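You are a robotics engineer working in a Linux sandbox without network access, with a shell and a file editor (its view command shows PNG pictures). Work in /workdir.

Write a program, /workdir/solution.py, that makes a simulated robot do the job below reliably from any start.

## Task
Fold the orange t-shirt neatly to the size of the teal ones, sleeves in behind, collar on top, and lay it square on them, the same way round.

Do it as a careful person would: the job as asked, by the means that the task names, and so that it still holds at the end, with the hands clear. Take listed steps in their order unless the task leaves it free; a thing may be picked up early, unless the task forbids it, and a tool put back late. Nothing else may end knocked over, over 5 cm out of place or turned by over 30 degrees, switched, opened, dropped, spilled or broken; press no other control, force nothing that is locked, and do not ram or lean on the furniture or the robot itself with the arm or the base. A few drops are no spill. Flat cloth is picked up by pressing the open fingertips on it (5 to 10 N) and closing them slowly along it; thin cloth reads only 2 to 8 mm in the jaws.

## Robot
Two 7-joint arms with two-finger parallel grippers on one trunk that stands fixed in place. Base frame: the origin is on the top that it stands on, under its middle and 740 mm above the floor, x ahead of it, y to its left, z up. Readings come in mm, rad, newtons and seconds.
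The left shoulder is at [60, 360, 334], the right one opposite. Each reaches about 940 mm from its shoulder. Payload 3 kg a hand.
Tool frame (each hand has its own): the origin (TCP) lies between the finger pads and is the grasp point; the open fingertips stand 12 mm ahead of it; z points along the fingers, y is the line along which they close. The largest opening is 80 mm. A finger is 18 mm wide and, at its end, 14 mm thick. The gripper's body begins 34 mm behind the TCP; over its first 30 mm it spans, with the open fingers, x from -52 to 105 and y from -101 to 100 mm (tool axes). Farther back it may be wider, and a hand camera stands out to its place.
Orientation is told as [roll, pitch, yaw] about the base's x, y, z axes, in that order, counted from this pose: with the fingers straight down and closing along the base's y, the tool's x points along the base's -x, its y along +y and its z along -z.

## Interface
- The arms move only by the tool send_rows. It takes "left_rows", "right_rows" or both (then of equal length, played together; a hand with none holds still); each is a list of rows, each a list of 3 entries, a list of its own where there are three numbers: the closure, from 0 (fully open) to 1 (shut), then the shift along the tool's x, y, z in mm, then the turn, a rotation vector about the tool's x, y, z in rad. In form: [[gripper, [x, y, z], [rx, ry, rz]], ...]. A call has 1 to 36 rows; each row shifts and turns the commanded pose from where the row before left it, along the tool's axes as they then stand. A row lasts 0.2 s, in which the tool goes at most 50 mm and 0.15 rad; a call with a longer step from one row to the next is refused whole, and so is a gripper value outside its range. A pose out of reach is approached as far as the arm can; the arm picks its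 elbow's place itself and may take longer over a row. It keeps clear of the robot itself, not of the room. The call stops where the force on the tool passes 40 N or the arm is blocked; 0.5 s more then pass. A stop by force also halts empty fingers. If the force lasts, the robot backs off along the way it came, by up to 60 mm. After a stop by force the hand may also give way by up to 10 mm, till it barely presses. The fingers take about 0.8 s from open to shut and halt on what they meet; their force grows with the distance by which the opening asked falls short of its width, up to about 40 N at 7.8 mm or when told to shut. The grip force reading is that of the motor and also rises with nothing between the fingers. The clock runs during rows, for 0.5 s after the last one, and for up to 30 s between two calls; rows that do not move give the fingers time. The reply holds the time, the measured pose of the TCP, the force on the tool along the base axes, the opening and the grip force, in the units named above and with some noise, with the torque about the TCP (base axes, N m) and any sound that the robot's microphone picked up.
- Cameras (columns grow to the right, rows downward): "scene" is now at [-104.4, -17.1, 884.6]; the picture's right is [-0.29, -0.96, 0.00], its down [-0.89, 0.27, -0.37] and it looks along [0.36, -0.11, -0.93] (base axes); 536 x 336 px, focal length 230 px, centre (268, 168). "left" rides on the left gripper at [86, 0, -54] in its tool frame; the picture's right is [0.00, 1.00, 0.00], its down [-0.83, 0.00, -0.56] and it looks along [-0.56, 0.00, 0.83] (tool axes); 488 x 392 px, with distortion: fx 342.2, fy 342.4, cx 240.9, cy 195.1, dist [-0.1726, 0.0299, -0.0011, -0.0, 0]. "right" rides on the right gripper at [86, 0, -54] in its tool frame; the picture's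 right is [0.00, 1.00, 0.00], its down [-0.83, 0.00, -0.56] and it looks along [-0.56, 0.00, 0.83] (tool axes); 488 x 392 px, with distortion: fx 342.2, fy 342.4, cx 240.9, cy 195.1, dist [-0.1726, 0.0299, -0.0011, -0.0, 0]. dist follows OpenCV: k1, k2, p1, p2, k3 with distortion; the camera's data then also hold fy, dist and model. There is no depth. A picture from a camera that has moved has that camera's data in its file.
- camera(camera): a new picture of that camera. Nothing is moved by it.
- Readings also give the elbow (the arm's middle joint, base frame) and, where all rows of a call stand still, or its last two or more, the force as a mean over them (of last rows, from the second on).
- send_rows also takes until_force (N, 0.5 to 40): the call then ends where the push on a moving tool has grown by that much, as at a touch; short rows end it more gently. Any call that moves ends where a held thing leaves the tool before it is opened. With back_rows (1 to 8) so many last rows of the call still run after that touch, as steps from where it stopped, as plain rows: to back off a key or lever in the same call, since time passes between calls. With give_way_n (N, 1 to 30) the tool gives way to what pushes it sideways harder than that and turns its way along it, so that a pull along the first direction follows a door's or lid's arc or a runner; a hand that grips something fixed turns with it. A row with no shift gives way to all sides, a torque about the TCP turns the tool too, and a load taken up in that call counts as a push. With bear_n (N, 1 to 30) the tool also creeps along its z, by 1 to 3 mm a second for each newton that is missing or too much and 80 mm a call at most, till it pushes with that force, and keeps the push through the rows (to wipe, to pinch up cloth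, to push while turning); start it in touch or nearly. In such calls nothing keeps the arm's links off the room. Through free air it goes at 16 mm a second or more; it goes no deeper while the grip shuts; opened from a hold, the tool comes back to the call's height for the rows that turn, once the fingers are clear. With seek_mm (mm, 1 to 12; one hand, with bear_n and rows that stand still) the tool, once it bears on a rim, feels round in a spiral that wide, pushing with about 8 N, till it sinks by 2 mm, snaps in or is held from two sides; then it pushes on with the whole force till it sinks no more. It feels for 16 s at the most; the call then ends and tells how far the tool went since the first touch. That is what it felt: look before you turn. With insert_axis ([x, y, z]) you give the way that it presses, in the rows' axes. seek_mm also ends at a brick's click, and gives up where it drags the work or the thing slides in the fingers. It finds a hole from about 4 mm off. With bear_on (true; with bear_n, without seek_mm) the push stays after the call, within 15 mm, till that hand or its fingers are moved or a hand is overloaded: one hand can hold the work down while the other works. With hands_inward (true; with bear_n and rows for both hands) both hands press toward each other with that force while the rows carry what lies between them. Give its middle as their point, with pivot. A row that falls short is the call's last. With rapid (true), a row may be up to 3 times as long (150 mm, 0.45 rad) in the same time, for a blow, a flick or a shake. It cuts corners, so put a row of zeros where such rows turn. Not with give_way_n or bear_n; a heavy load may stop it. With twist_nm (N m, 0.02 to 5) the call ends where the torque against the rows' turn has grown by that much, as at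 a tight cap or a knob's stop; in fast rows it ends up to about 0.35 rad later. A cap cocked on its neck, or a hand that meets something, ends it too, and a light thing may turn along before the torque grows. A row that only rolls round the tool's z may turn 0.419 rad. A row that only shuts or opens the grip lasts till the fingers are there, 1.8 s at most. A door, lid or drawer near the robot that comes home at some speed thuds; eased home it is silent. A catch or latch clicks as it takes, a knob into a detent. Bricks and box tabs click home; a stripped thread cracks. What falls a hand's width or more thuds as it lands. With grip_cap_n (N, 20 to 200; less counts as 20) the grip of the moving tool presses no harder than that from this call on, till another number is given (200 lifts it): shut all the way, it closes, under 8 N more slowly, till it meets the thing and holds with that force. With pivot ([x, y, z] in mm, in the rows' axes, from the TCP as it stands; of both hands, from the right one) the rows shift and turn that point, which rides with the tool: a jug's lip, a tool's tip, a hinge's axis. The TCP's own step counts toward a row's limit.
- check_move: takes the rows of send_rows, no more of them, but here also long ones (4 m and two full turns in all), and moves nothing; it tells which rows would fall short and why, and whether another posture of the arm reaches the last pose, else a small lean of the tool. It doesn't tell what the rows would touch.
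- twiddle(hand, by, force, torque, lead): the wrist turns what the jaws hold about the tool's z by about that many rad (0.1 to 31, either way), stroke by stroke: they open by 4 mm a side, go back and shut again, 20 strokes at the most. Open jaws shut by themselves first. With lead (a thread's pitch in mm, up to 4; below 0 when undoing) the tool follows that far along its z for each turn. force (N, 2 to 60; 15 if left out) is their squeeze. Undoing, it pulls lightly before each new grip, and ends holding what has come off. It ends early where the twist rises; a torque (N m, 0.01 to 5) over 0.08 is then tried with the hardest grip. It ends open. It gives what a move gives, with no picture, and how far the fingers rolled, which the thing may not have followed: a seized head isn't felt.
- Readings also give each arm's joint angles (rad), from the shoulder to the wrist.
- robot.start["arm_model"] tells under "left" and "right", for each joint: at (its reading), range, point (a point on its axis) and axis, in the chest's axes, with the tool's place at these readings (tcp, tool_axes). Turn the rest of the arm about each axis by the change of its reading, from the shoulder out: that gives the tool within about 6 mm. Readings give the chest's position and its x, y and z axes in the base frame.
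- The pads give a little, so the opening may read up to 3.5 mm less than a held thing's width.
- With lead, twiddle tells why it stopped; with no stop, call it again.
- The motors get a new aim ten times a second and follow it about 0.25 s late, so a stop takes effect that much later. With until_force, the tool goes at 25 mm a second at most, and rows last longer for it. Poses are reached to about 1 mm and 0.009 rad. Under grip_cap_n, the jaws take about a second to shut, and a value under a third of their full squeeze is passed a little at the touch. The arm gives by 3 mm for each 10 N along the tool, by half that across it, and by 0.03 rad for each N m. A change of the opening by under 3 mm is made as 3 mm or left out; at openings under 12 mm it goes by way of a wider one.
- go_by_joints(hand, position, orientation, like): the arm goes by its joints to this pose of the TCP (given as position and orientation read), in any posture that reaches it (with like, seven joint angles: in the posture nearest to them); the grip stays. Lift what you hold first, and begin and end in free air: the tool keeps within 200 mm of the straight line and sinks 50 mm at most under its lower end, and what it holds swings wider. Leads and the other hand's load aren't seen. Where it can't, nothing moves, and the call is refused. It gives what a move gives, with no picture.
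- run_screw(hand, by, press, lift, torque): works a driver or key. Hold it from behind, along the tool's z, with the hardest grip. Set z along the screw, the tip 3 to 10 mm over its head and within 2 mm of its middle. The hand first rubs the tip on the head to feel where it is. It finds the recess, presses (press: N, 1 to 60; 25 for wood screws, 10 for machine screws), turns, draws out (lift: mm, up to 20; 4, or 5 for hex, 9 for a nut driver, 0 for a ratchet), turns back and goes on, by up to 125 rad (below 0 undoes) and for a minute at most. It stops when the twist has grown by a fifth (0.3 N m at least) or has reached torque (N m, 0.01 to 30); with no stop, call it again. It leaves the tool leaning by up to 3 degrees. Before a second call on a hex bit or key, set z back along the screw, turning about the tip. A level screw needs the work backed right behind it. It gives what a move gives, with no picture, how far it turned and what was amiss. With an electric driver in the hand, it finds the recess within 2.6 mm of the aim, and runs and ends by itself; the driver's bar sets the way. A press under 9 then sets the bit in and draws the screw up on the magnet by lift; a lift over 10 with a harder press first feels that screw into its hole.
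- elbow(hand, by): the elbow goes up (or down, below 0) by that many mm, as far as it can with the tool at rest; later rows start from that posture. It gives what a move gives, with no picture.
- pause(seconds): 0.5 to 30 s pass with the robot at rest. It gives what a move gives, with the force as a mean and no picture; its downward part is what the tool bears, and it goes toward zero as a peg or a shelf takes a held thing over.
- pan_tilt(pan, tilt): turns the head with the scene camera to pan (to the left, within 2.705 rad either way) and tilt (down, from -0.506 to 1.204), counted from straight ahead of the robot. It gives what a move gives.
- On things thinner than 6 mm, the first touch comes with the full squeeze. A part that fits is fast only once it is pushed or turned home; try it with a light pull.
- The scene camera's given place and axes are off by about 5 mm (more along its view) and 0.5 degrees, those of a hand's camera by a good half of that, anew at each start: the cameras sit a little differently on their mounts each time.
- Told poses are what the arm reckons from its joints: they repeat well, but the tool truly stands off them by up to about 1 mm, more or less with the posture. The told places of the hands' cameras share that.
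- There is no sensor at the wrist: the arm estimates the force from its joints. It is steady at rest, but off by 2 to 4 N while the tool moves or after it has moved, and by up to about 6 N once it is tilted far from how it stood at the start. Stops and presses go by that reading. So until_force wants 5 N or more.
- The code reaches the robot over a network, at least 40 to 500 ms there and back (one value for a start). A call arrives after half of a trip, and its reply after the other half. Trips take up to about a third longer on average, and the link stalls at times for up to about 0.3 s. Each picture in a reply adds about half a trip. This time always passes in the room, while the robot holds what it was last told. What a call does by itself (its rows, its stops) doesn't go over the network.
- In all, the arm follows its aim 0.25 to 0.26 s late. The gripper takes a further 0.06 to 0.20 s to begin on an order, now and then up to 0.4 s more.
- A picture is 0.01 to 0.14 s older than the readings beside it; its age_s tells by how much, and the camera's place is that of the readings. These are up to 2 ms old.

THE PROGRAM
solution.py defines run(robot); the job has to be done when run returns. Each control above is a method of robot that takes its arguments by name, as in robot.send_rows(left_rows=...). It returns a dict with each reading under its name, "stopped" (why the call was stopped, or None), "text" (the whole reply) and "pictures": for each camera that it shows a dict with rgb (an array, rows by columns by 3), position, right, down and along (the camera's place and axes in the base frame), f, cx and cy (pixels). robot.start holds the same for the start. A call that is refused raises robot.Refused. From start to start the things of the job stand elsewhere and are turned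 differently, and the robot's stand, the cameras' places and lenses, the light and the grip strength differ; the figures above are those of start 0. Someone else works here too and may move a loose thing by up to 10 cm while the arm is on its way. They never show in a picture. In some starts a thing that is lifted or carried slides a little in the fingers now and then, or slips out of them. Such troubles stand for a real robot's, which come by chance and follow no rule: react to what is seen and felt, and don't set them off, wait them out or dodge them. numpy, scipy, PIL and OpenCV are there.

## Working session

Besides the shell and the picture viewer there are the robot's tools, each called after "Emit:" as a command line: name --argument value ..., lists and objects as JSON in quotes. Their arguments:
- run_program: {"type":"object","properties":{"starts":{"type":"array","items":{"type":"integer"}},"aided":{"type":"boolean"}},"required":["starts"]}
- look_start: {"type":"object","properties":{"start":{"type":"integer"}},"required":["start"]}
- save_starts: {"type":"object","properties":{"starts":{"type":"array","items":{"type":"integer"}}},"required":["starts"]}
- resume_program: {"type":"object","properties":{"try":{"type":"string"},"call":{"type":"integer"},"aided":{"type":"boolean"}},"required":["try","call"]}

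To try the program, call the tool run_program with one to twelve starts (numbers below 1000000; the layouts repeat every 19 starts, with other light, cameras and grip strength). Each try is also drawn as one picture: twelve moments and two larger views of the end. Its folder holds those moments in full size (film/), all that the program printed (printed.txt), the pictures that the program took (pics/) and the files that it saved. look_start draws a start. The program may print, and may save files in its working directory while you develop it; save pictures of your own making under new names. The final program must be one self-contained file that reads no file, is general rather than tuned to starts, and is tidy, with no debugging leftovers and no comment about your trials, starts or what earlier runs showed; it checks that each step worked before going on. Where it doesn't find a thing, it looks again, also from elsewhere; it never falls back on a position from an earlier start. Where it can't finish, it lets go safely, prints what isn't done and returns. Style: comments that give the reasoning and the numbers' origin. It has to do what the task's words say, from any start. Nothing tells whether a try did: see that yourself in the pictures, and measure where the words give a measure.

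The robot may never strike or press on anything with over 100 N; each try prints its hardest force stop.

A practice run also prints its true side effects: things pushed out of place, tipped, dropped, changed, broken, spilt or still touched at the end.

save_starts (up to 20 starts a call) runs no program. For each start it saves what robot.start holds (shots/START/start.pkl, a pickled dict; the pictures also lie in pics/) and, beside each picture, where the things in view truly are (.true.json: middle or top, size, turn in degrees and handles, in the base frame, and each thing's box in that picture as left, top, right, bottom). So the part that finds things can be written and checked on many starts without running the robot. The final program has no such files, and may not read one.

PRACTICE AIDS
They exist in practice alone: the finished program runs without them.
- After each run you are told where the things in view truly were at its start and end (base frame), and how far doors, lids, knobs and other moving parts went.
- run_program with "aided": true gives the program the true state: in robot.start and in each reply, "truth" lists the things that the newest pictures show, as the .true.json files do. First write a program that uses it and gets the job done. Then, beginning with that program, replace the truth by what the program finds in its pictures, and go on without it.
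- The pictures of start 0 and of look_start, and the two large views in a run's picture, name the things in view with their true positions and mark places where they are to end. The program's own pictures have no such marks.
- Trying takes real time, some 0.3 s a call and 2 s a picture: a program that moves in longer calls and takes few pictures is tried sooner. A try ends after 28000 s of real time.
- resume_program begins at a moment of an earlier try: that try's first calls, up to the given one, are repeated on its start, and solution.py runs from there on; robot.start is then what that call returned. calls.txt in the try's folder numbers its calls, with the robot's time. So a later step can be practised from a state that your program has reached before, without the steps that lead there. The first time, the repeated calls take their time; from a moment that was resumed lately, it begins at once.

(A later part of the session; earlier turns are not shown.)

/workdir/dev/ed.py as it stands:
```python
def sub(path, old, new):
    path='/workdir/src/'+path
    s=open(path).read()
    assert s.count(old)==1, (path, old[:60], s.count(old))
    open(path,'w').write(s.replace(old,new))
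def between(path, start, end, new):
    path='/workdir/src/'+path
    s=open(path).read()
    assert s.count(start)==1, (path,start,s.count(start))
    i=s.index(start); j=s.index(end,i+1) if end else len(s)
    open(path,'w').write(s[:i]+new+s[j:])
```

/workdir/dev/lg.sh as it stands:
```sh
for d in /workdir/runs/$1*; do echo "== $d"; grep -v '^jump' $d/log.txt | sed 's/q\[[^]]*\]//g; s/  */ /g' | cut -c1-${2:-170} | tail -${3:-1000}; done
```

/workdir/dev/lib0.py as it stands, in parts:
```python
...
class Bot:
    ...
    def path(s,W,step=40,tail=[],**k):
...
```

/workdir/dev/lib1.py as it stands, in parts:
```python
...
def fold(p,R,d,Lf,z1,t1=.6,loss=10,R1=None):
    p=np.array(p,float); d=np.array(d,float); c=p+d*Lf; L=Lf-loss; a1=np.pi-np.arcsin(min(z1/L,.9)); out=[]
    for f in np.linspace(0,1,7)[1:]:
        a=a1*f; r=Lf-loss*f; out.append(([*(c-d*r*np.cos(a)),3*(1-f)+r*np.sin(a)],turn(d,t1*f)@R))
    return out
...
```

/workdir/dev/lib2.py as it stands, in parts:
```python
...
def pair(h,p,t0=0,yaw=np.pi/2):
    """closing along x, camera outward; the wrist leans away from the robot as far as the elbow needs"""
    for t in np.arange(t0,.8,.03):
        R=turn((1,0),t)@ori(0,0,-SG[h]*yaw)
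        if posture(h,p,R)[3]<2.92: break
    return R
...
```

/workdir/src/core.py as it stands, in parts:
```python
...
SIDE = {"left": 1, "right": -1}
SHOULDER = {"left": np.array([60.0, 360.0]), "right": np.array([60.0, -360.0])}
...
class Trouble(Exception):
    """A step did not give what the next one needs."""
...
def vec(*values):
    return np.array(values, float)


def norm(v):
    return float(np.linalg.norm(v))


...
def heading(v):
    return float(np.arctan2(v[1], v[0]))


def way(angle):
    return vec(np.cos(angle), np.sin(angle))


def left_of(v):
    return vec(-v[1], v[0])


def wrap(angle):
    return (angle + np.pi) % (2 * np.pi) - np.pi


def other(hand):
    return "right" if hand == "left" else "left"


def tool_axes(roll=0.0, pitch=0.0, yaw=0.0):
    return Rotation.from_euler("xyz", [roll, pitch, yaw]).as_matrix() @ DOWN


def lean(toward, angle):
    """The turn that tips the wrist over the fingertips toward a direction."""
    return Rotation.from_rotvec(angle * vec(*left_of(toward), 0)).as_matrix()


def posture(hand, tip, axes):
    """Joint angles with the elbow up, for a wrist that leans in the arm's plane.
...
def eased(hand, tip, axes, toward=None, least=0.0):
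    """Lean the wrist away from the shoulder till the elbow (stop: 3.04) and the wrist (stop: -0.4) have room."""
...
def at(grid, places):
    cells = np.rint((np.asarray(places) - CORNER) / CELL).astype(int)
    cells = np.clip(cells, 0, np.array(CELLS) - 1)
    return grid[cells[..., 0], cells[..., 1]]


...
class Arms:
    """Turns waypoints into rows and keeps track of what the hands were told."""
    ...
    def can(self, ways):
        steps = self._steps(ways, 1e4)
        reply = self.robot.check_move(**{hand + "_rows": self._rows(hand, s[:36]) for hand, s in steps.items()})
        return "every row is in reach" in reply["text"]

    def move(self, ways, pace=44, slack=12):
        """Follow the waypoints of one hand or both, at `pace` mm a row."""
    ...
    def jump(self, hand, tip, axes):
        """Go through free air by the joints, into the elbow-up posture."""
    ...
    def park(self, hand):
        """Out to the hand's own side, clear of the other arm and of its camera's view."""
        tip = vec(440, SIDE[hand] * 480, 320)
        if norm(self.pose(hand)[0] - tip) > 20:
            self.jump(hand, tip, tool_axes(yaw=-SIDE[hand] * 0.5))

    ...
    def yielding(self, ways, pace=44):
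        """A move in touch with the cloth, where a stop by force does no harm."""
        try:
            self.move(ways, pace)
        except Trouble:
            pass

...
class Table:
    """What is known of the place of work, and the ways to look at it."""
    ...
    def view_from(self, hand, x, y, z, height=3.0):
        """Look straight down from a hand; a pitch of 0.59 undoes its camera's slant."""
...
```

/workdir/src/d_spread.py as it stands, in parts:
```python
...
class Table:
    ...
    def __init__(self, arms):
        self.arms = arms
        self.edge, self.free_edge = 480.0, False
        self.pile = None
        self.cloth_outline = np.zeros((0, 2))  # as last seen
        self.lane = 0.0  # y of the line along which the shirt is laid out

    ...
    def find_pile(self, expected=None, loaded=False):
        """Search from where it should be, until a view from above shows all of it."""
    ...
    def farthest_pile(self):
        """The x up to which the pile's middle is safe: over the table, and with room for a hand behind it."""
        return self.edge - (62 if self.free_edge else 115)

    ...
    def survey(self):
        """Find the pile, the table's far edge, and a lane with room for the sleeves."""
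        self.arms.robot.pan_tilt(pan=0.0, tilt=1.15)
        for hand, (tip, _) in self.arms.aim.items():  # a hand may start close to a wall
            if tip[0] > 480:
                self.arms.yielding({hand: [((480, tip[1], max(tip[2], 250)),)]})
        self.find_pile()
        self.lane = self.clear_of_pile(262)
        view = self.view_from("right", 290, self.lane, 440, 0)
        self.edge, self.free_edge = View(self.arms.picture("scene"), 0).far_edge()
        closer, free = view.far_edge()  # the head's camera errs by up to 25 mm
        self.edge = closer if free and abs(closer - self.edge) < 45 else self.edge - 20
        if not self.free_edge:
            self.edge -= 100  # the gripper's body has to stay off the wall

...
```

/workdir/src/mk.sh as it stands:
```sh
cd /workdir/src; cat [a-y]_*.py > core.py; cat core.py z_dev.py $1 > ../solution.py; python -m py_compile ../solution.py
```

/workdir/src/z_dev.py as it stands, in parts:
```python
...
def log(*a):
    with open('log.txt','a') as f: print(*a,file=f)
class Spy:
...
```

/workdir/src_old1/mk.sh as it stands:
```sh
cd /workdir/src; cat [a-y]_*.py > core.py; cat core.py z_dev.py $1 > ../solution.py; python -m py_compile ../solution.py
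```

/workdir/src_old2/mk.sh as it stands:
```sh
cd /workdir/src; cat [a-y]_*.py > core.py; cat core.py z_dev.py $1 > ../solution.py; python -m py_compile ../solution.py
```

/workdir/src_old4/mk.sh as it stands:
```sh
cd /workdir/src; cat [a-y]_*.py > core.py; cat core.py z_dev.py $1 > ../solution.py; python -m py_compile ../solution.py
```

```bash
cd /workdir; for s in 1 2 6 8 10 18; do echo == $s; grep -E "RES|TRUTH|SKIP" runs/060_start$s/log.txt; done; sed -n 1,60p runs/060_start2/log.txt | cut -c1-400
```

```text
== 1
TRUTH [([278.0, 466.0, 10.0], 91.0), ([289.0, 472.0, 31.0], 93.0)]
RES C -1 flip 0 ok [-0.5, 1.4, 0.4] planned [280. 296.] 90
TRUTH []
== 2
TRUTH [([282.0, 426.0, 10.0], 89.0), ([292.0, 431.0, 31.0], 91.0)]
RES B -1 flip 0 STOP [-2.0, 0.1, 0.2] planned [280. 256.] 90
TRUTH []
== 6
TRUTH [([279.0, 396.0, 10.0], 98.0), ([290.0, 408.0, 31.0], 101.0)]
RES D -1 flip 0 ok [-1.0, 6.0, 14.0] planned [296. 227.] 93
TRUTH []
== 8
TRUTH [([267.0, 476.0, 10.0], 79.0), ([276.0, 472.0, 31.0], 82.0)]
RES B -1 flip 0 STOP [-1.0, 1.3, -1.1] planned [244. 308.] 86
TRUTH [([270.0, 312.0, 31.0], 87.0)]
RES B 1 flip 3.141592653589793 STOP [-3.1, -0.4, -1.3] planned [276. 482.] 89
TRUTH [([259.0, 442.0, 10.0], 85.0), ([277.0, 437.0, 31.0], 85.0)]
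RES C -1 flip 0 ok [-1.9, 1.7, -1.2] planned [249. 272.] 88
TRUTH []
== 10
TRUTH [([264.0, 495.0, 10.0], 84.0), ([274.0, 495.0, 31.0], 87.0)]
RES D -1 flip 0 ok [2.3, 7.2, 10.1] planned [252. 325.] 88
TRUTH [([272.0, 330.0, 31.0], 89.0)]
RES D 1 flip 3.141592653589793 STOP [-0.3, -1.1, -0.9] planned [274. 500.] 90
TRUTH [([259.0, 416.0, 10.0], 86.0), ([275.0, 411.0, 31.0], 87.0)]
RES E -1 flip 0 STOP [1.1, 0.4, 0.3] planned [251. 246.] 88
TRUTH []
== 18
TRUTH [([276.0, 398.0, 10.0], 89.0), ([286.0, 403.0, 31.0], 92.0)]
RES C -1 flip 0 ok [-0.8, 1.7, 1.1] planned [274. 228.] 90
TRUTH []
pan_ t=1.4 r=1 
jump t=4.0 r=5 r [ 440 -480  320] F-0 g80.0 u-143 q[-0.3 -0.5 -0.   2.5 -0.   1.1 -0.8] 
jump t=6.4 r=7 l [440 600 320] F2 g80.0 u-90 q[-0.5 -0.3 -0.   2.4 -0.   1.  -1.1] 
TRUTH [([282.0, 426.0, 10.0], 89.0), ([292.0, 431.0, 31.0], 91.0)]
jump t=9.4 r=12 l [304 559 120] F2 g80.0 u-54 q[-0.5 -0.2 -0.2  2.8  0.3  0.7 -2.6] 
send t=11.0 r=14 l [305 559   4] F0 g80.0 u71 q[-0.5  0.3 -0.1  2.7  0.8  0.4 -3. ] 
send t=14.8 r=36 l [299 382  16] F0 g80.0 u42 q[-0.3  0.2  0.3  2.9  1.4  0.3 -3. ] stopped in row 16 (left hand): the force on the tool passed its limit at 40 N (the reading
RES B -1 flip 0 STOP [-2.0, 0.1, 0.2] planned [280. 256.] 90
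time: 14.8
left_position: [299.4, 385.5, 27.5]
left_orientation: [-0.003, -0.297, -1.581]
left_ft_force: [-2.0, 0.1, 0.2]
left_wrist_torque: [-0.12, -0.27, -0.02]
left_finger_gap: 80.0
left_gripper_force: 0.0
left_joint angles: [-0.314, 0.173, 0.288, 2.946, 1.389, 0.251, -2.998]
left_elbow: [192.9, 378.9, 632.0]
right_position: [440.0, -480.3, 332.3]
right_orientation: [0.002, 0.002, 0.496]
right_ft_force: [3.8, 0.1, 0.1]
right_wrist_torque: [0.27, 0.25, 0.32]
right_finger_gap: 80.0
right_gripper_force: 0.0
right_joint angles: [-0.291, -0.454, -0.014, 2.534, -0.007, 1.065, -0.796]
right_elbow: [-2.2, -342.1, 654.1]
left joints allow a turn about the tool's z of: [0.524, -5.061]
chest position: [0.2, 0.0, 334.1]
chest axes: [[1.0, 0.0, 0.0], [0.0, 1.0, 0.0], [0.0, 0.0, 1.0]]
head pan, tilt: [0.6, 1.148]
stops so far: 1, the hardest at 40 N
stopped in row 16 (left hand): the force on the tool passed its limit at 40 N (the readings are from after the stop); the commanded pose is now the measured one
send t=16.4 r=39 l [300 408 125] F2 g80.0 u-81 q[-0.4 -0.3  0.1  2.9  0.3  0.9 -2.1] 
jump t=18.7 r=41 l [440 600 321] F0 g80.0 u-88 q[-0.5 -0.3 -0.   2.4 -0.   1.  -1.1] 
TRUTH []
```

View /workdir/runs/060_start8/film.png

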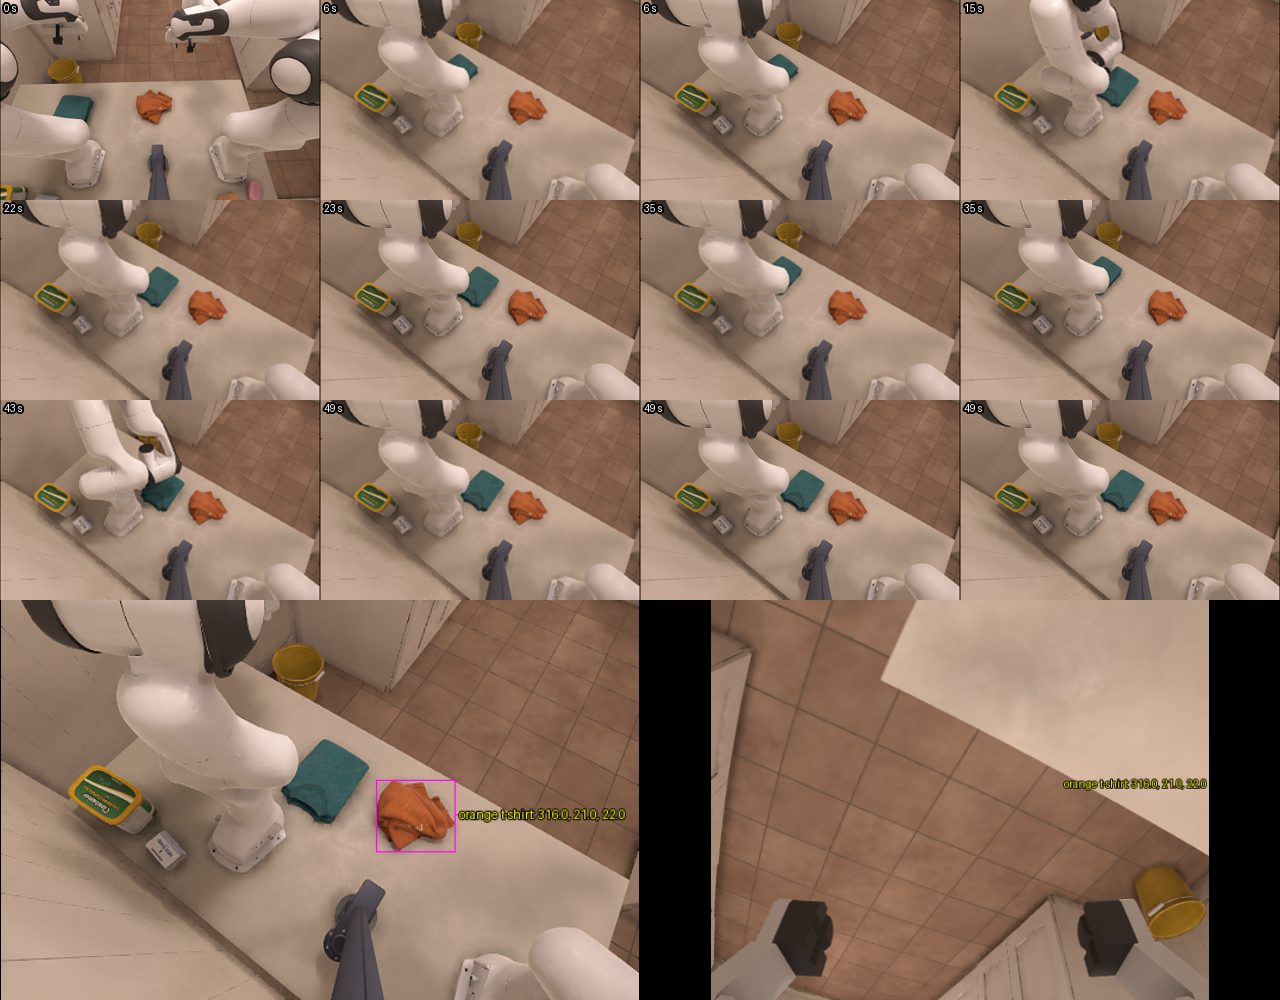

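```bash
cd /workdir/src; cat > t9.py <<'EOF'
def run(robot):
    r=Spy(robot); a=Arms(r); t=Table(a)
    a.park('right')
    def truth(at):
        t.view_from('left',*at[:2],400)
        L=robot.camera(camera='left'); T=[x for x in L['truth'] if 'teal' in x['name']]
        T.sort(key=lambda x:x['centre'][2]); log('TRUTH',[(x['centre'],x['yaw']) for x in T])
        return vec(*T[0]['centre'][:2],np.radians(T[0]['yaw']-90))
    # name, tilt, z, turn toward +x, drift toward +x, pace
    V=[('A',0,6,0,0,30),('B',.3,4,0,0,20),('C',0,7,.45,0,20),('D',.3,5,.45,0,20),('E',0,7,0,.35,20),('F',.3,5,0,.35,20),('G',.5,6,0,0,20)]
    p=truth(vec(290,450)); k=int(p[0]+p[1])%7
    for name,tilt,z,turn0,drift,pace in V[k:]+V[:k]:
        for n in range(2):
            sgn=-1 if n==0 else 1
            h=p[2]+sgn*np.pi/2; ah=way(h); D=140
            turn=turn0*(1 if n==0 else -1); dr=np.arctan(drift)
            if not turn0: turn=np.clip(-.5*p[2],-.15,.15)
            parts=np.linspace(0,1,8); hs=h+turn*parts
            cs=[p[:2]]
            for i in range(7): cs.append(cs[-1]+D/7*way((hs[i]+hs[i+1])/2+dr))
            line=-78**2*turn/D-94*drift
            tips=[c-(94+9)*way(hh)+line*left_of(way(hh)) for c,hh,q in zip(cs,hs,parts)]
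            ok=False
            for flip in (0,np.pi):
                axes=[lean(-way(hh),tilt)@tool_axes(yaw=hh+flip) for hh in hs]
                pts=[((*tip,z),ax) for tip,ax in zip(tips,axes)]
                rolls=[posture('left',*q)[6] for q in pts]
                first=tips[0]-30*ah
                des=[((*first,60),None,80.0),((*first,z),axes[0])]
                if -3.45<min(rolls) and max(rolls)<1.9 and np.ptp(rolls)<np.pi and a.jump('left',(*first,120),eased('left',(*first,120),axes[0])) and a.can({'left':des+pts}):
                    ok=True;break
            if not ok: log('SKIP',name); break
            try: a.move({'left':des})
            except Trouble as e: log('DES',e)
            a.yielding({'left':pts},pace)
            log('RES',name,sgn,'flip',int(flip),'STOP' if a.last['stopped'] else 'ok',a.last['left_ft_force'],'planned',cs[-1].round(),round(np.degrees(p[2]+turn))+90)
            tip,ax=a.aim['left']; tip=tip-[*(25*way(hs[-1])),0]
            a.yielding({'left':[(tip+[0,0,10],),(tip+[0,0,110],eased('left',tip+[0,0,110],ax))]})
            p=truth(cs[-1])
EOF
sh mk.sh t9.py
```

```text
(no output)
```

Emit:
run_program --starts '[1,2,6,8,10,18]' --aided true

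```text
start 1: the program ran to its end; ended at 188 s after 92 calls; force stops 0; side effects: none; picture: runs/061_start1/film.png
truly, at the start (base frame, mm): orange t-shirt middle [226.0, 44.0, 22.0], its own corners (two of the hem, then the upper outer ends) [[281.0, 49.0, 3.0], [220.0, 40.0, 2.0], [216.0, 114.0, 1.0], [228.0, -79.0, 2.0]], the middle of its top edge [171.0, 27.0, 2.0], 22% lying open; folded teal t-shirt middle [289.0, 472.0, 31.0], turned 93.0 degrees; folded teal t-shirt middle [278.0, 466.0, 10.0], turned 91.0 degrees
truly, at the end (base frame, mm): orange t-shirt middle [226.0, 44.0, 22.0], its own corners (two of the hem, then the upper outer ends) [[281.0, 49.0, 3.0], [220.0, 40.0, 2.0], [216.0, 114.0, 1.0], [228.0, -79.0, 1.0]], the middle of its top edge [171.0, 27.0, 2.0], 22% lying open; folded teal t-shirt middle [301.0, 474.0, 31.0], turned 85.0 degrees; folded teal t-shirt middle [283.0, 477.0, 10.0], turned 86.0 degrees

start 2: the program crashed; ended at 128 s after 76 calls; force stops 8, the hardest at 40 N; side effects: tee pile tipped; tee pile tipped; tee pile on the floor; tee pile on the floor; tee pile was pushed out of place; tee pile was pushed out of place; picture: runs/061_start2/film.png
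truly, at the start (base frame, mm): orange t-shirt middle [295.0, 92.0, 22.0], its own corners (two of the hem, then the upper outer ends) [[345.0, 116.0, 3.0], [291.0, 86.0, 2.0], [262.0, 154.0, 1.0], [341.0, -22.0, 2.0]], the middle of its top edge [250.0, 57.0, 2.0], 22% lying open; folded teal t-shirt middle [292.0, 431.0, 31.0], turned 91.0 degrees; folded teal t-shirt middle [282.0, 426.0, 10.0], turned 89.0 degrees
truly, at the end (base frame, mm): orange t-shirt middle [290.0, 670.0, 17.0], its own corners (two of the hem, then the upper outer ends) [[350.0, 681.0, 2.0], [286.0, 659.0, 2.0], [261.0, 735.0, 1.0], [319.0, 545.0, 1.0]], the middle of its top edge [236.0, 634.0, 3.0], 23% lying open
Traceback (most recent call last):
  File "solution.py", line 1242, in run
    p=truth(cs[-1])
  File "solution.py", line 1211, in truth
    return vec(*T[0]['centre'][:2],np.radians(T[0]['yaw']-90))
                ~^^^
IndexError: list index out of range

start 6: the program ran to its end; ended at 174 s after 102 calls; force stops 3, the hardest at 40 N; side effects: tee pile was pushed out of place; tee pile was pushed out of place; picture: runs/061_start6/film.png
truly, at the start (base frame, mm): orange t-shirt middle [199.0, 16.0, 22.0], its own corners (two of the hem, then the upper outer ends) [[239.0, 54.0, 3.0], [197.0, 9.0, 2.0], [148.0, 64.0, 1.0], [278.0, -79.0, 2.0]], the middle of its top edge [167.0, -32.0, 2.0], 22% lying open; folded teal t-shirt middle [290.0, 408.0, 31.0], turned 101.0 degrees; folded teal t-shirt middle [279.0, 396.0, 10.0], turned 98.0 degrees
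truly, at the end (base frame, mm): orange t-shirt middle [199.0, 16.0, 22.0], its own corners (two of the hem, then the upper outer ends) [[239.0, 54.0, 3.0], [197.0, 9.0, 2.0], [148.0, 64.0, 1.0], [278.0, -79.0, 2.0]], the middle of its top edge [167.0, -32.0, 2.0], 22% lying open; folded teal t-shirt middle [351.0, 338.0, 31.0], turned 82.0 degrees; folded teal t-shirt middle [352.0, 392.0, 10.0], turned 83.0 degrees

start 8: the program ran to its end; ended at 63 s after 34 calls; force stops 0; side effects: tee pile was pushed out of place; picture: runs/061_start8/film.png
truly, at the start (base frame, mm): orange t-shirt middle [316.0, 21.0, 22.0], its own corners (two of the hem, then the upper outer ends) [[367.0, 43.0, 3.0], [311.0, 16.0, 2.0], [285.0, 84.0, 1.0], [356.0, -95.0, 2.0]], the middle of its top edge [269.0, -12.0, 2.0], 22% lying open; folded teal t-shirt middle [276.0, 472.0, 31.0], turned 82.0 degrees; folded teal t-shirt middle [267.0, 476.0, 10.0], turned 79.0 degrees
truly, at the end (base frame, mm): orange t-shirt middle [316.0, 21.0, 22.0], its own corners (two of the hem, then the upper outer ends) [[367.0, 43.0, 3.0], [311.0, 16.0, 2.0], [285.0, 84.0, 1.0], [356.0, -95.0, 2.0]], the middle of its top edge [269.0, -12.0, 2.0], 22% lying open; folded teal t-shirt middle [272.0, 342.0, 31.0], turned 86.0 degrees; folded teal t-shirt middle [257.0, 342.0, 10.0], turned 86.0 degrees; soap box middle [-150.0, 500.0, 17.0], turned 81.0 degrees; lid middle [-130.0, 680.0, 114.0], turned 94.0 degrees

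start 10: the program ran to its end; ended at 164 s after 84 calls; force stops 2, the hardest at 61 N; side effects: tee pile was pushed out of place; picture: runs/061_start10/film.png
truly, at the start (base frame, mm): orange t-shirt middle [193.0, 124.0, 22.0], its own corners (two of the hem, then the upper outer ends) [[230.0, 165.0, 3.0], [192.0, 117.0, 2.0], [138.0, 167.0, 1.0], [280.0, 37.0, 1.0]], the middle of its top edge [166.0, 73.0, 2.0], 21% lying open; folded teal t-shirt middle [274.0, 495.0, 31.0], turned 87.0 degrees; folded teal t-shirt middle [264.0, 495.0, 10.0], turned 84.0 degrees
truly, at the end (base frame, mm): orange t-shirt middle [155.0, 147.0, 18.0], its own corners (two of the hem, then the upper outer ends) [[202.0, 173.0, 1.0], [149.0, 149.0, 1.0], [109.0, 232.0, 1.0], [222.0, 43.0, 3.0]], the middle of its top edge [107.0, 110.0, 2.0], 23% lying open; folded teal t-shirt middle [283.0, 282.0, 31.0], turned 72.0 degrees; folded teal t-shirt middle [276.0, 290.0, 10.0], turned 73.0 degrees

start 18: the program ran to its end; ended at 129 s after 78 calls; force stops 2, the hardest at 40 N; side effects: none; picture: runs/061_start18/film.png
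truly, at the start (base frame, mm): orange t-shirt middle [159.0, 45.0, 22.0], its own corners (two of the hem, then the upper outer ends) [[207.0, 73.0, 3.0], [156.0, 39.0, 2.0], [120.0, 103.0, 1.0], [214.0, -65.0, 2.0]], the middle of its top edge [117.0, 5.0, 2.0], 22% lying open; folded teal t-shirt middle [286.0, 403.0, 31.0], turned 92.0 degrees; folded teal t-shirt middle [276.0, 398.0, 10.0], turned 89.0 degrees
truly, at the end (base frame, mm): orange t-shirt middle [179.0, 164.0, 19.0], its own corners (two of the hem, then the upper outer ends) [[211.0, 233.0, 3.0], [185.0, 160.0, 1.0], [112.0, 181.0, 1.0], [285.0, 90.0, 1.0]], the middle of its top edge [164.0, 96.0, 3.0], 24% lying open; folded teal t-shirt middle [276.0, 375.0, 31.0], turned 89.0 degrees; folded teal t-shirt middle [265.0, 380.0, 10.0], turned 88.0 degrees
```

```bash
cd /workdir; for s in 1 2 6 8 10 18; do echo == $s; grep -E "RES|TRUTH|SKIP|DES" runs/061_start$s/log.txt | sed 's/\.0//g' | cut -c1-130 | paste -s -d' ' | sed 's/RES/\nRES/g;s/SKIP/\nSKIP/g'; done
```

```text
== 1
TRUTH [([278, 466, 10], 91), ([289, 472, 31], 93)] 
SKIP C 
SKIP D 
RES E -1 flip 0 ok [-1, 1.1, 1.1] planned [326. 334.] 90 TRUTH [([312, 335, 10], 92), ([326, 330, 31], 92)] 
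RES E 1 flip 3 ok [2, -1.4, 2.3] planned [262. 466.] 91 TRUTH [([284, 466, 10], 88), ([295, 466, 31], 87)] 
RES F -1 flip 0 ok [1.3, 0.1, -0.2] planned [327. 333.] 89 TRUTH [([294, 336, 10], 90), ([307, 339, 31], 90)] 
RES F 1 flip 3 ok [1.4, -2.8, 0.9] planned [248. 468.] 90 TRUTH [([289, 467, 10], 87), ([300, 466, 31], 86)] 
RES G -1 flip 0 ok [2.9, 1.4, 1.6] planned [284. 327.] 88 TRUTH [([284, 331, 10], 90), ([295, 333, 31], 89)] 
RES G 1 flip 3 ok [-0.7, -2.1, 0.9] planned [284. 471.] 90 TRUTH [([288, 471, 10], 87), ([298, 468, 31], 87)] 
RES A -1 flip 0 ok [1.5, -0.6, -1.2] planned [283. 331.] 88 TRUTH [([286, 332, 10], 89), ([310, 302, 31], 80)] 
RES A 1 flip 3 ok [0, -1.5, -0.1] planned [288. 472.] 90 TRUTH [([285, 473, 10], 86), ([303, 472, 31], 84)] 
RES B -1 flip 0 ok [3, -0.7, 0.5] planned [278. 333.] 88 TRUTH [([279, 336, 10], 89), ([298, 337, 31], 88)] 
RES B 1 flip 3 ok [0, -1.1, 1.6] planned [281. 476.] 90 TRUTH [([283, 477, 10], 86), ([301, 474, 31], 85)]
== 2
TRUTH [([282, 426, 10], 89), ([292, 431, 31], 91)] 
RES B -1 flip 0 ok [-1.2, -0.6, 1.3] planned [280. 286.] 90 TRUTH [([280, 288, 10], 91), ([291, 292, 31], 92)] DES stopped in row 4 (left hand): the force on the tool passed its limit at 40 N (the readings are from after the stop); the comma 
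RES B 1 flip 3 ok [0.3, -4.9, 26.3] planned [278. 428.] 90 TRUTH [([272, 427, 10], 93), ([285, 425, 31], 94)] 
SKIP C 
SKIP D 
RES E -1 flip 0 ok [-0.9, 1.5, -0.1] planned [323. 297.] 92 TRUTH [([272, 427, 10], 93), ([285, 425, 31], 94)] 
RES E 1 flip 0 ok [2.7, -1.8, 15.1] planned [221. 557.] 92 TRUTH [([258, 573, 10], 77), ([265, 566, 31], 81)] 
SKIP F DES stopped in row 4 (left hand): the force on the tool passed its limit at 40 N (the readings are from after the stop); the comma 
RES G -1 flip 0 STOP [-1.4, -0.2, 0.2] planned [234. 435.] 84 TRUTH [([276, 571, 10], 85), ([305, 617, 31], 85)] 
RES G 1 flip 0 ok [-1.5, -3.3, 17.9] planned [285. 711.] 88 TRUTH [([308, 717, 10], 74), ([343, 754, 31], 74)] DES stopped in row 4 (left hand): the force on the tool passed its limit at 40 N (the readings are from after the stop); the comma 
RES A -1 flip 0 STOP [-1, 2.9, 2.8] planned [279. 580.] 82 TRUTH [([308, 710, 10], 75), ([343, 746, 31], 76)] 
RES A 1 flip 0 ok [-1.4, 2, 9.3] planned [335. 847.] 83 TRUTH []
== 6
TRUTH [([279, 396, 10], 98), ([290, 408, 31], 101)] 
SKIP D 
RES E -1 flip 0 ok [-0.2, 0.6, 1.1] planned [339. 269.] 94 TRUTH [([326, 267, 10], 95), ([337, 269, 31], 96)] 
RES E 1 flip 3 ok [-0.2, -0.8, 1] planned [271. 396.] 92 TRUTH [([294, 395, 10], 90), ([303, 395, 31], 89)] 
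RES F -1 flip 0 ok [-0.3, 0.5, 0.6] planned [340. 263.] 90 TRUTH [([303, 265, 10], 91), ([314, 268, 31], 91)] 
RES F 1 flip 3 ok [0.5, -1.1, 0] planned [255. 397.] 90 TRUTH [([297, 396, 10], 88), ([305, 393, 31], 87)] 
RES G -1 flip 0 ok [-0.2, 1, 1.6] planned [293. 256.] 89 TRUTH [([292, 259, 10], 90), ([301, 260, 31], 90)] 
RES G 1 flip 3 ok [-0.4, -1.4, 0.2] planned [292. 399.] 90 TRUTH [([298, 399, 10], 87), ([306, 395, 31], 87)] 
RES A -1 flip 0 ok [0, 0.6, 0.7] planned [293. 259.] 88 TRUTH [([306, 244, 10], 75), ([318, 223, 31], 66)] 
RES A 1 flip 3 ok [-1.2, -1.5, 0.2] planned [333. 381.] 83 TRUTH [([336, 386, 10], 79), ([347, 381, 31], 76)] DES stopped in row 4 (left hand): the force on the tool passed its limit at 40 N (the readings are from after the stop); the comma 
RES B -1 flip 0 ok [-1.2, 0.5, 0.3] planned [316. 248.] 84 TRUTH [([320, 252, 10], 86), ([332, 251, 31], 84)] 
RES B 1 flip 3 ok [-0.8, -1.1, 0.1] planned [327. 392.] 88 TRUTH [([329, 393, 10], 85), ([341, 389, 31], 83)] 
RES C -1 flip 0 ok [-1, 0.8, 2.5] planned [348. 255.] 111 TRUTH [([360, 257, 10], 108), ([393, 228, 31], 88)] DES stopped in row 4 (left hand): the force on the tool passed its limit at 40 N (the readings are from after the stop); the comma 
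RES C 1 flip 3 STOP [-2.3, -1.6, 5] planned [348. 395.] 82 TRUTH [([352, 392, 10], 83), ([351, 338, 31], 82)]
== 8
TRUTH [([267, 476, 10], 79), ([276, 472, 31], 82)] 
RES B -1 flip 0 ok [-1, 1.3, -1.2] planned [247. 338.] 84 TRUTH [([257, 342, 10], 86), ([272, 342, 31], 86)] 
SKIP B 
SKIP C 
SKIP D 
SKIP E 
SKIP F 
SKIP G 
SKIP A
== 10
TRUTH [([264, 495, 10], 84), ([274, 495, 31], 87)] 
SKIP D 
RES E -1 flip 0 ok [1.7, 1.1, -1.8] planned [300. 360.] 87 TRUTH [([284, 363, 10], 88), ([304, 336, 31], 79)] 
RES E 1 flip 3 ok [0.9, -2.3, -0.9] planned [241. 496.] 89 TRUTH [([254, 497, 10], 86), ([260, 496, 31], 84)] 
RES F -1 flip 0 ok [-0.1, 0.9, -0.7] planned [293. 363.] 88 TRUTH [([270, 366, 10], 89), ([279, 368, 31], 88)] 
SKIP F 
RES G -1 flip 0 ok [2.4, 2.3, -0.9] planned [268. 226.] 90 TRUTH [([271, 228, 10], 91), ([281, 233, 31], 89)] DES stopped in row 4 (left hand): the force on the tool passed its limit at 40 N (the readings are from after the stop); the comma 
RES G 1 flip 3 ok [0.8, -7.8, 14.3] planned [269. 368.] 90 TRUTH [([288, 375, 10], 74), ([294, 374, 31], 71)] 
RES A -1 flip 0 ok [1.7, 1.2, -2.2] planned [259. 238.] 82 TRUTH [([265, 245, 10], 83), ([275, 234, 31], 82)] 
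RES A 1 flip 3 STOP [0.6, 0.8, 22.1] planned [278. 384.] 86 TRUTH [([278, 272, 10], 72), ([285, 264, 31], 71)] 
RES B -1 flip 0 ok [1, 1.6, -0.8] planned [245. 136.] 81 TRUTH [([250, 144, 10], 82), ([260, 137, 31], 80)] 
RES B 1 flip 3 ok [-1.5, -8, 17.5] planned [265. 283.] 86 TRUTH [([276, 290, 10], 73), ([283, 282, 31], 72)] 
SKIP C
== 18
TRUTH [([276, 398, 10], 89), ([286, 403, 31], 92)] 
SKIP C 
SKIP D 
RES E -1 flip 0 ok [-1, 1.9, 0.5] planned [321. 265.] 90 TRUTH [([276, 398, 10], 89), ([286, 403, 31], 92)] 
RES E 1 flip 0 ok [-0.5, -2.6, 0.1] planned [231. 531.] 90 TRUTH [([253, 532, 10], 88), ([270, 539, 30], 94)] 
RES F -1 flip 0 ok [-2.4, 1.5, 1.5] planned [296. 399.] 89 TRUTH [([265, 402, 10], 90), ([283, 403, 31], 94)] 
SKIP F 
RES G -1 flip 0 ok [-2.4, 2.1, 0.4] planned [265. 262.] 90 TRUTH [([266, 264, 10], 91), ([286, 269, 31], 95)] 
RES G 1 flip 3 ok [-1, -1.4, 0.5] planned [264. 404.] 90 TRUTH [([271, 403, 10], 88), ([288, 403, 31], 92)] 
RES A -1 flip 0 STOP [-2.3, 2, -0.2] planned [267. 263.] 89 TRUTH [([263, 381, 10], 91), ([276, 376, 31], 94)] 
SKIP A 
RES B -1 flip 0 ok [-1.6, 2.3, 0.8] planned [265. 241.] 90 TRUTH [([265, 241, 10], 92), ([278, 239, 31], 95)] 
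RES B 1 flip 3 ok [-1.9, -2.9, 7.8] planned [261. 381.] 91 TRUTH [([265, 380, 10], 88), ([276, 375, 31], 89)]
```

```bash
cd /workdir/src; cp -r /workdir/src /workdir/src_old5; cat > f_slide.py <<'EOF'

# -------------------------------------------------------- sliding the pile

HALF = vec(112, 93)  # of the pile: along it and across it
# What stands on the table: both arms' feet, round in front and wider behind, and the mast's.
FEET = np.array([SHOULDER[hand] + offset for hand in SIDE for offset in
                 [72 * way(angle) for angle in np.arange(-1.2, 1.3, 0.3)] + [(x, y) for x in (10, -60, -130) for y in (-92, 92)]]
                + [(37, y) for y in (-40, 0, 40)])


def pose_of(box):
    """x, y and the heading from the collar to the fold."""
    return vec(*box.middle, heading(-box.top))


def room_round(poses, places):
    """The least distance between the pile at some poses and some places."""
    offset = places[None] - poses[:, None, :2]
    cos, sin = np.cos(poses[:, 2:]), np.sin(poses[:, 2:])
    along, across = offset[..., 0] * cos + offset[..., 1] * sin, offset[..., 1] * cos - offset[..., 0] * sin
    return np.maximum(abs(along) - HALF[0], abs(across) - HALF[1]).min()


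class Push:
    """Two open fingers drive the pile by one of its four sides, along an even arc.

    They slip along the side, so the pile goes square to it, like a cart. The push
    is stable if friction's line of action runs between the fingertips; on a bend
    that line lies outward by 0.7 deep^2 times the curvature.
    """

    def __init__(self, start, side, chord, turn):
        self.start, self.side, self.chord, self.turn = start, side, chord, turn
        self.deep, self.wide = HALF[::-1] if side % 2 else HALF
        self.line = -0.7 * self.deep ** 2 * turn / max(chord, 1e-3)
        self.steerable = chord > 0 and abs(self.line) < self.wide - 52
        self.end = self.at(1.0)

    def at(self, part):
        chord = self.chord * part * np.sinc(part * self.turn / 2 / np.pi) / np.sinc(self.turn / 2 / np.pi)
        return self.start + [*(chord * way(self.start[2] + self.side * np.pi / 2 + part * self.turn / 2)), part * self.turn]

    def price(self, table, obstacles, barred):
        """Choose the hand, its lean and its place on the side; infinite if anything is in the way."""
        poses, best = np.array([self.at(part) for part in np.linspace(0, 1, int(self.chord / 30) + 2)]), np.inf
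        if (room_round(poses, obstacles) < min(12, room_round(poses[:1], obstacles) - 3)
                or poses[:, 0].max() > max(table.farthest_pile(), self.start[0]) + 8):
            return best
        self.headings = poses[:, 2] + self.side * np.pi / 2
        ahead = np.stack([np.cos(self.headings), np.sin(self.headings)], -1)
        aside = ahead @ [[0, 1], [-1, 0]]
        for shift in np.clip(self.line + vec(0, -22, 22), 62 - self.wide, self.wide - 62):
            tips = poses[:, :2] - (self.deep + 9) * ahead + shift * aside
            tips, ways = np.vstack([tips[:1] - 32 * ahead[:1], tips]), np.vstack([ahead[:1], ahead])
            fingers = np.vstack([tips + u * ways @ [[0, 1], [-1, 0]] for u in (-50, 0, 50)])
            if np.linalg.norm(fingers[:, None] - obstacles, axis=-1).min() < 30:
                continue
            for hand in SIDE:
                for tilt in (0.45, 0.3):
                    wrists = tips - 219 * np.sin(tilt) * ways
                    price = 200 + self.chord + 2 * abs(self.line - shift) + abs(self.line) + self.strain(hand, fingers, wrists)
                    if price < best and (hand, self.side) not in barred and wrists[:, 0].max() + 70 < table.wall:
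                        best, self.hand, self.tips, self.tilt = price, hand, tips, tilt
        return best

    @staticmethod
    def strain(hand, fingers, wrists):
        """A low wrist is at ease 280 to 650 mm from its shoulder, and has to keep off the other arm and the mast."""
        out = np.linalg.norm(wrists - SHOULDER[hand], axis=1)
        room = np.linalg.norm(np.vstack([fingers, wrists]) - SHOULDER[other(hand)], axis=1).min()
        if out.min() < 212 or out.max() > 780 or room < 190 or np.linalg.norm(wrists, axis=1).min() < 110:
            return np.inf
        return 4 * max(280 - out.min(), 0) + max(out.max() - 650, 0)


def routes(start, goal, near):
    """One push that ends near a pose, and pairs of pushes that end on it."""
    turn, offset = wrap(goal[2] - start[2]), goal[:2] - start[:2]
    for side in range(4):
        for miss in (0, -0.4 * near / 150, 0.4 * near / 150):
            push = Push(start, side, offset @ way(start[2] + side * np.pi / 2 + (turn + miss) / 2), turn + miss)
            if push.steerable and norm(push.end[:2] - goal[:2]) < 0.7 * near:
                yield [push]
        for bend in {turn, *np.round(np.arange(-1.8, 1.81, 0.15), 2)}:
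            for then in range(4):
                ways = np.array([way(start[2] + side * np.pi / 2 + bend / 2),
                                 way(start[2] + then * np.pi / 2 + (bend + turn) / 2)]).T
                if abs(np.linalg.det(ways)) > 0.05:
                    chords = np.linalg.solve(ways, offset)
                    if chords.min() > 0:
                        first = Push(start, side, chords[0], bend)
                        second = Push(first.end, then, chords[1], turn - bend)
                        if first.steerable and second.steerable:
                            yield [first, second]


class Sliding:
    """The teal shirts are stiff, so they slide as one, and what lies on them rides along."""

    def __init__(self, arms, table):
        self.arms, self.table = arms, table

    def to(self, goal, near, loaded=False):
        """Push and look by turns, till the pile is within `near` mm and near / 150 rad of a pose."""
        table, barred = self.table, set()
        obstacles = FEET if loaded else np.vstack([FEET, table.cloth_outline[::5]])
        for _ in range(10):
            pose = pose_of(table.pile)
            log('pile', pose.round(2), 'goal', goal.round(2), table.pile.length.round(), table.pile.width.round())
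            if norm(pose[:2] - goal[:2]) < near and abs(wrap(pose[2] - goal[2])) < near / 150:
                return
            push = self.plan(pose, goal, near, obstacles, barred)
            if self.drive(push):
                barred.clear()
                table.find_pile(push.end, loaded)
            else:
                barred.add((push.hand, push.side))
        raise Trouble("the pile can't be slid into place")

    def plan(self, start, goal, near, obstacles, barred):
        """The first push of the cheapest way there; failing two pushes, one more goes before them."""
        def cheapest(start, barred):
            best = (np.inf, None)
            for route in routes(start, goal, near):
                if sum(200 + push.chord for push in route) < best[0]:
                    price = route[0].price(self.table, obstacles, barred)
                    if price < np.inf and len(route) > 1:
                        price += route[1].price(self.table, obstacles, ())
                    best = min(best, (price, route), key=lambda pair: pair[0])
            return best

        price, route = cheapest(start, barred)
        if route is None:
            for first in (Push(start, side, chord, chord * curve) for side in range(4) for chord in (40, 90, 160, 250)
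                          for curve in (-1 / 115, -1 / 260, 0, 1 / 260, 1 / 115)):
                own = first.price(self.table, obstacles, barred) if first.steerable else np.inf
                if own + 400 < price:
                    more, rest = cheapest(first.end, ())
                    if own + more < price:
                        price, route = own + more, [first] + rest
        if route is None:
            raise Trouble("there is no way to slide the pile")
        log('route', round(price), [(p.hand, p.side, p.tilt, round(p.chord), p.end.round(2).tolist()) for p in route])
        return route[0]

    def drive(self, push):
        """Make a push, or return False if the arm can't.

        The wrist trails, so that only the fingertips touch, and these stay 5 mm over the
        table: higher up they would ride on the lower shirt's round edge and pin it.
        """
        arms, hand = self.arms, push.hand
        arms.park(other(hand))
        choices = []
        for flip in (0, np.pi):
            points = [((*tip, 5), lean(-way(h), push.tilt) @ tool_axes(yaw=h + flip))
                      for tip, h in zip(push.tips, [push.headings[0], *push.headings])]
            rolls = np.array([posture(hand, *point)[6] for point in points])
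            if np.ptp(rolls) < np.pi:  # the last joint turns 2.85 rad either way from -0.8
                choices.append((abs(rolls + 0.8).max(), points))
        for _, points in sorted(choices, key=lambda choice: choice[0]):
            above, descent = (*push.tips[0], 120), [((*push.tips[0], 60), points[0][1], 80.0), points[0]]
            if arms.jump(hand, above, eased(hand, above, points[0][1])) and arms.can({hand: descent + points[1:]}):
                break
        else:
            return False
        arms.yielding({hand: descent})
        if not arms.last["stopped"]:
            arms.yielding({hand: points[1:]}, 24)
        tip, axes = arms.aim[hand]
        tip = tip - [*(25 * way(push.headings[-1])), 0]
        arms.yielding({hand: [(tip + [0, 0, 8],), (tip + [0, 0, 70],), (tip + [0, 0, 120], eased(hand, tip + [0, 0, 120], axes))]})
        return True
EOF
python - <<'EOF'
import sys; sys.path.insert(0,'/workdir/dev')
from ed import *
sub('/workdir/src/d_spread.py',"self.edge, self.free_edge = 480.0, False\n","self.edge, self.free_edge, self.wall = 480.0, False, np.inf\n")
sub('/workdir/src/d_spread.py',"            self.edge -= 100  # the gripper's","            self.wall, self.edge = self.edge, self.edge - 100  # the gripper's")
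EOF
cat ../dev/pl.py
```

```text
import sys,time; sys.path.insert(0,'/workdir/src')
import core; from core import *
core.log=lambda *a: print('   ',*a)
L={0:(290,264,88,496),1:(289,472,93,493),2:(292,431,91,488),3:(282,493,60,496),5:(335,328,100,490),6:(290,408,101,442),7:(135,570,62,346),8:(276,472,82,490),9:(312,253,89,494),10:(274,495,87,447),11:(306,483,102,489),12:(215,160,67,399),13:(300,484,68,487),14:(81,586,71,396),15:(167,544,82,396),16:(281,409,108,494),17:(242,575,89,445),18:(286,403,92,440),4:(170,-167,-99,501)}
for k,(x,y,yaw,E) in L.items():
    if len(sys.argv)>1 and str(k) not in sys.argv[1].split(','): continue
    t=Table(None); t.edge=E; t.free_edge=k!=4; s=Sliding(None,t)
    lane=-np.interp(E,[346,396,445,490],[0,40,80,100]); W=vec(t.farthest_pile(),(lane+210)*np.sign(y),0); H=vec(x,y,np.radians(yaw-90))
    print(k,H.round(2),W)
    for a,b,l in ((H,W,False),(W,H,True)):
        t0=time.time()
        try: s.plan(a,b,15,FEET,l,set())
        except Trouble as e: print('    ',e)
        if time.time()-t0>2: print('    %.1fs'%(time.time()-t0))Traceback (most recent call last):
  File "<stdin>", line 3, in <module>
  File "/workdir/dev/ed.py", line 3, in sub
    s=open(path).read()
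      ~~~~^^^^^^
FileNotFoundError: [Errno 2] No such file or directory: '/workdir/src//workdir/src/d_spread.py'
```

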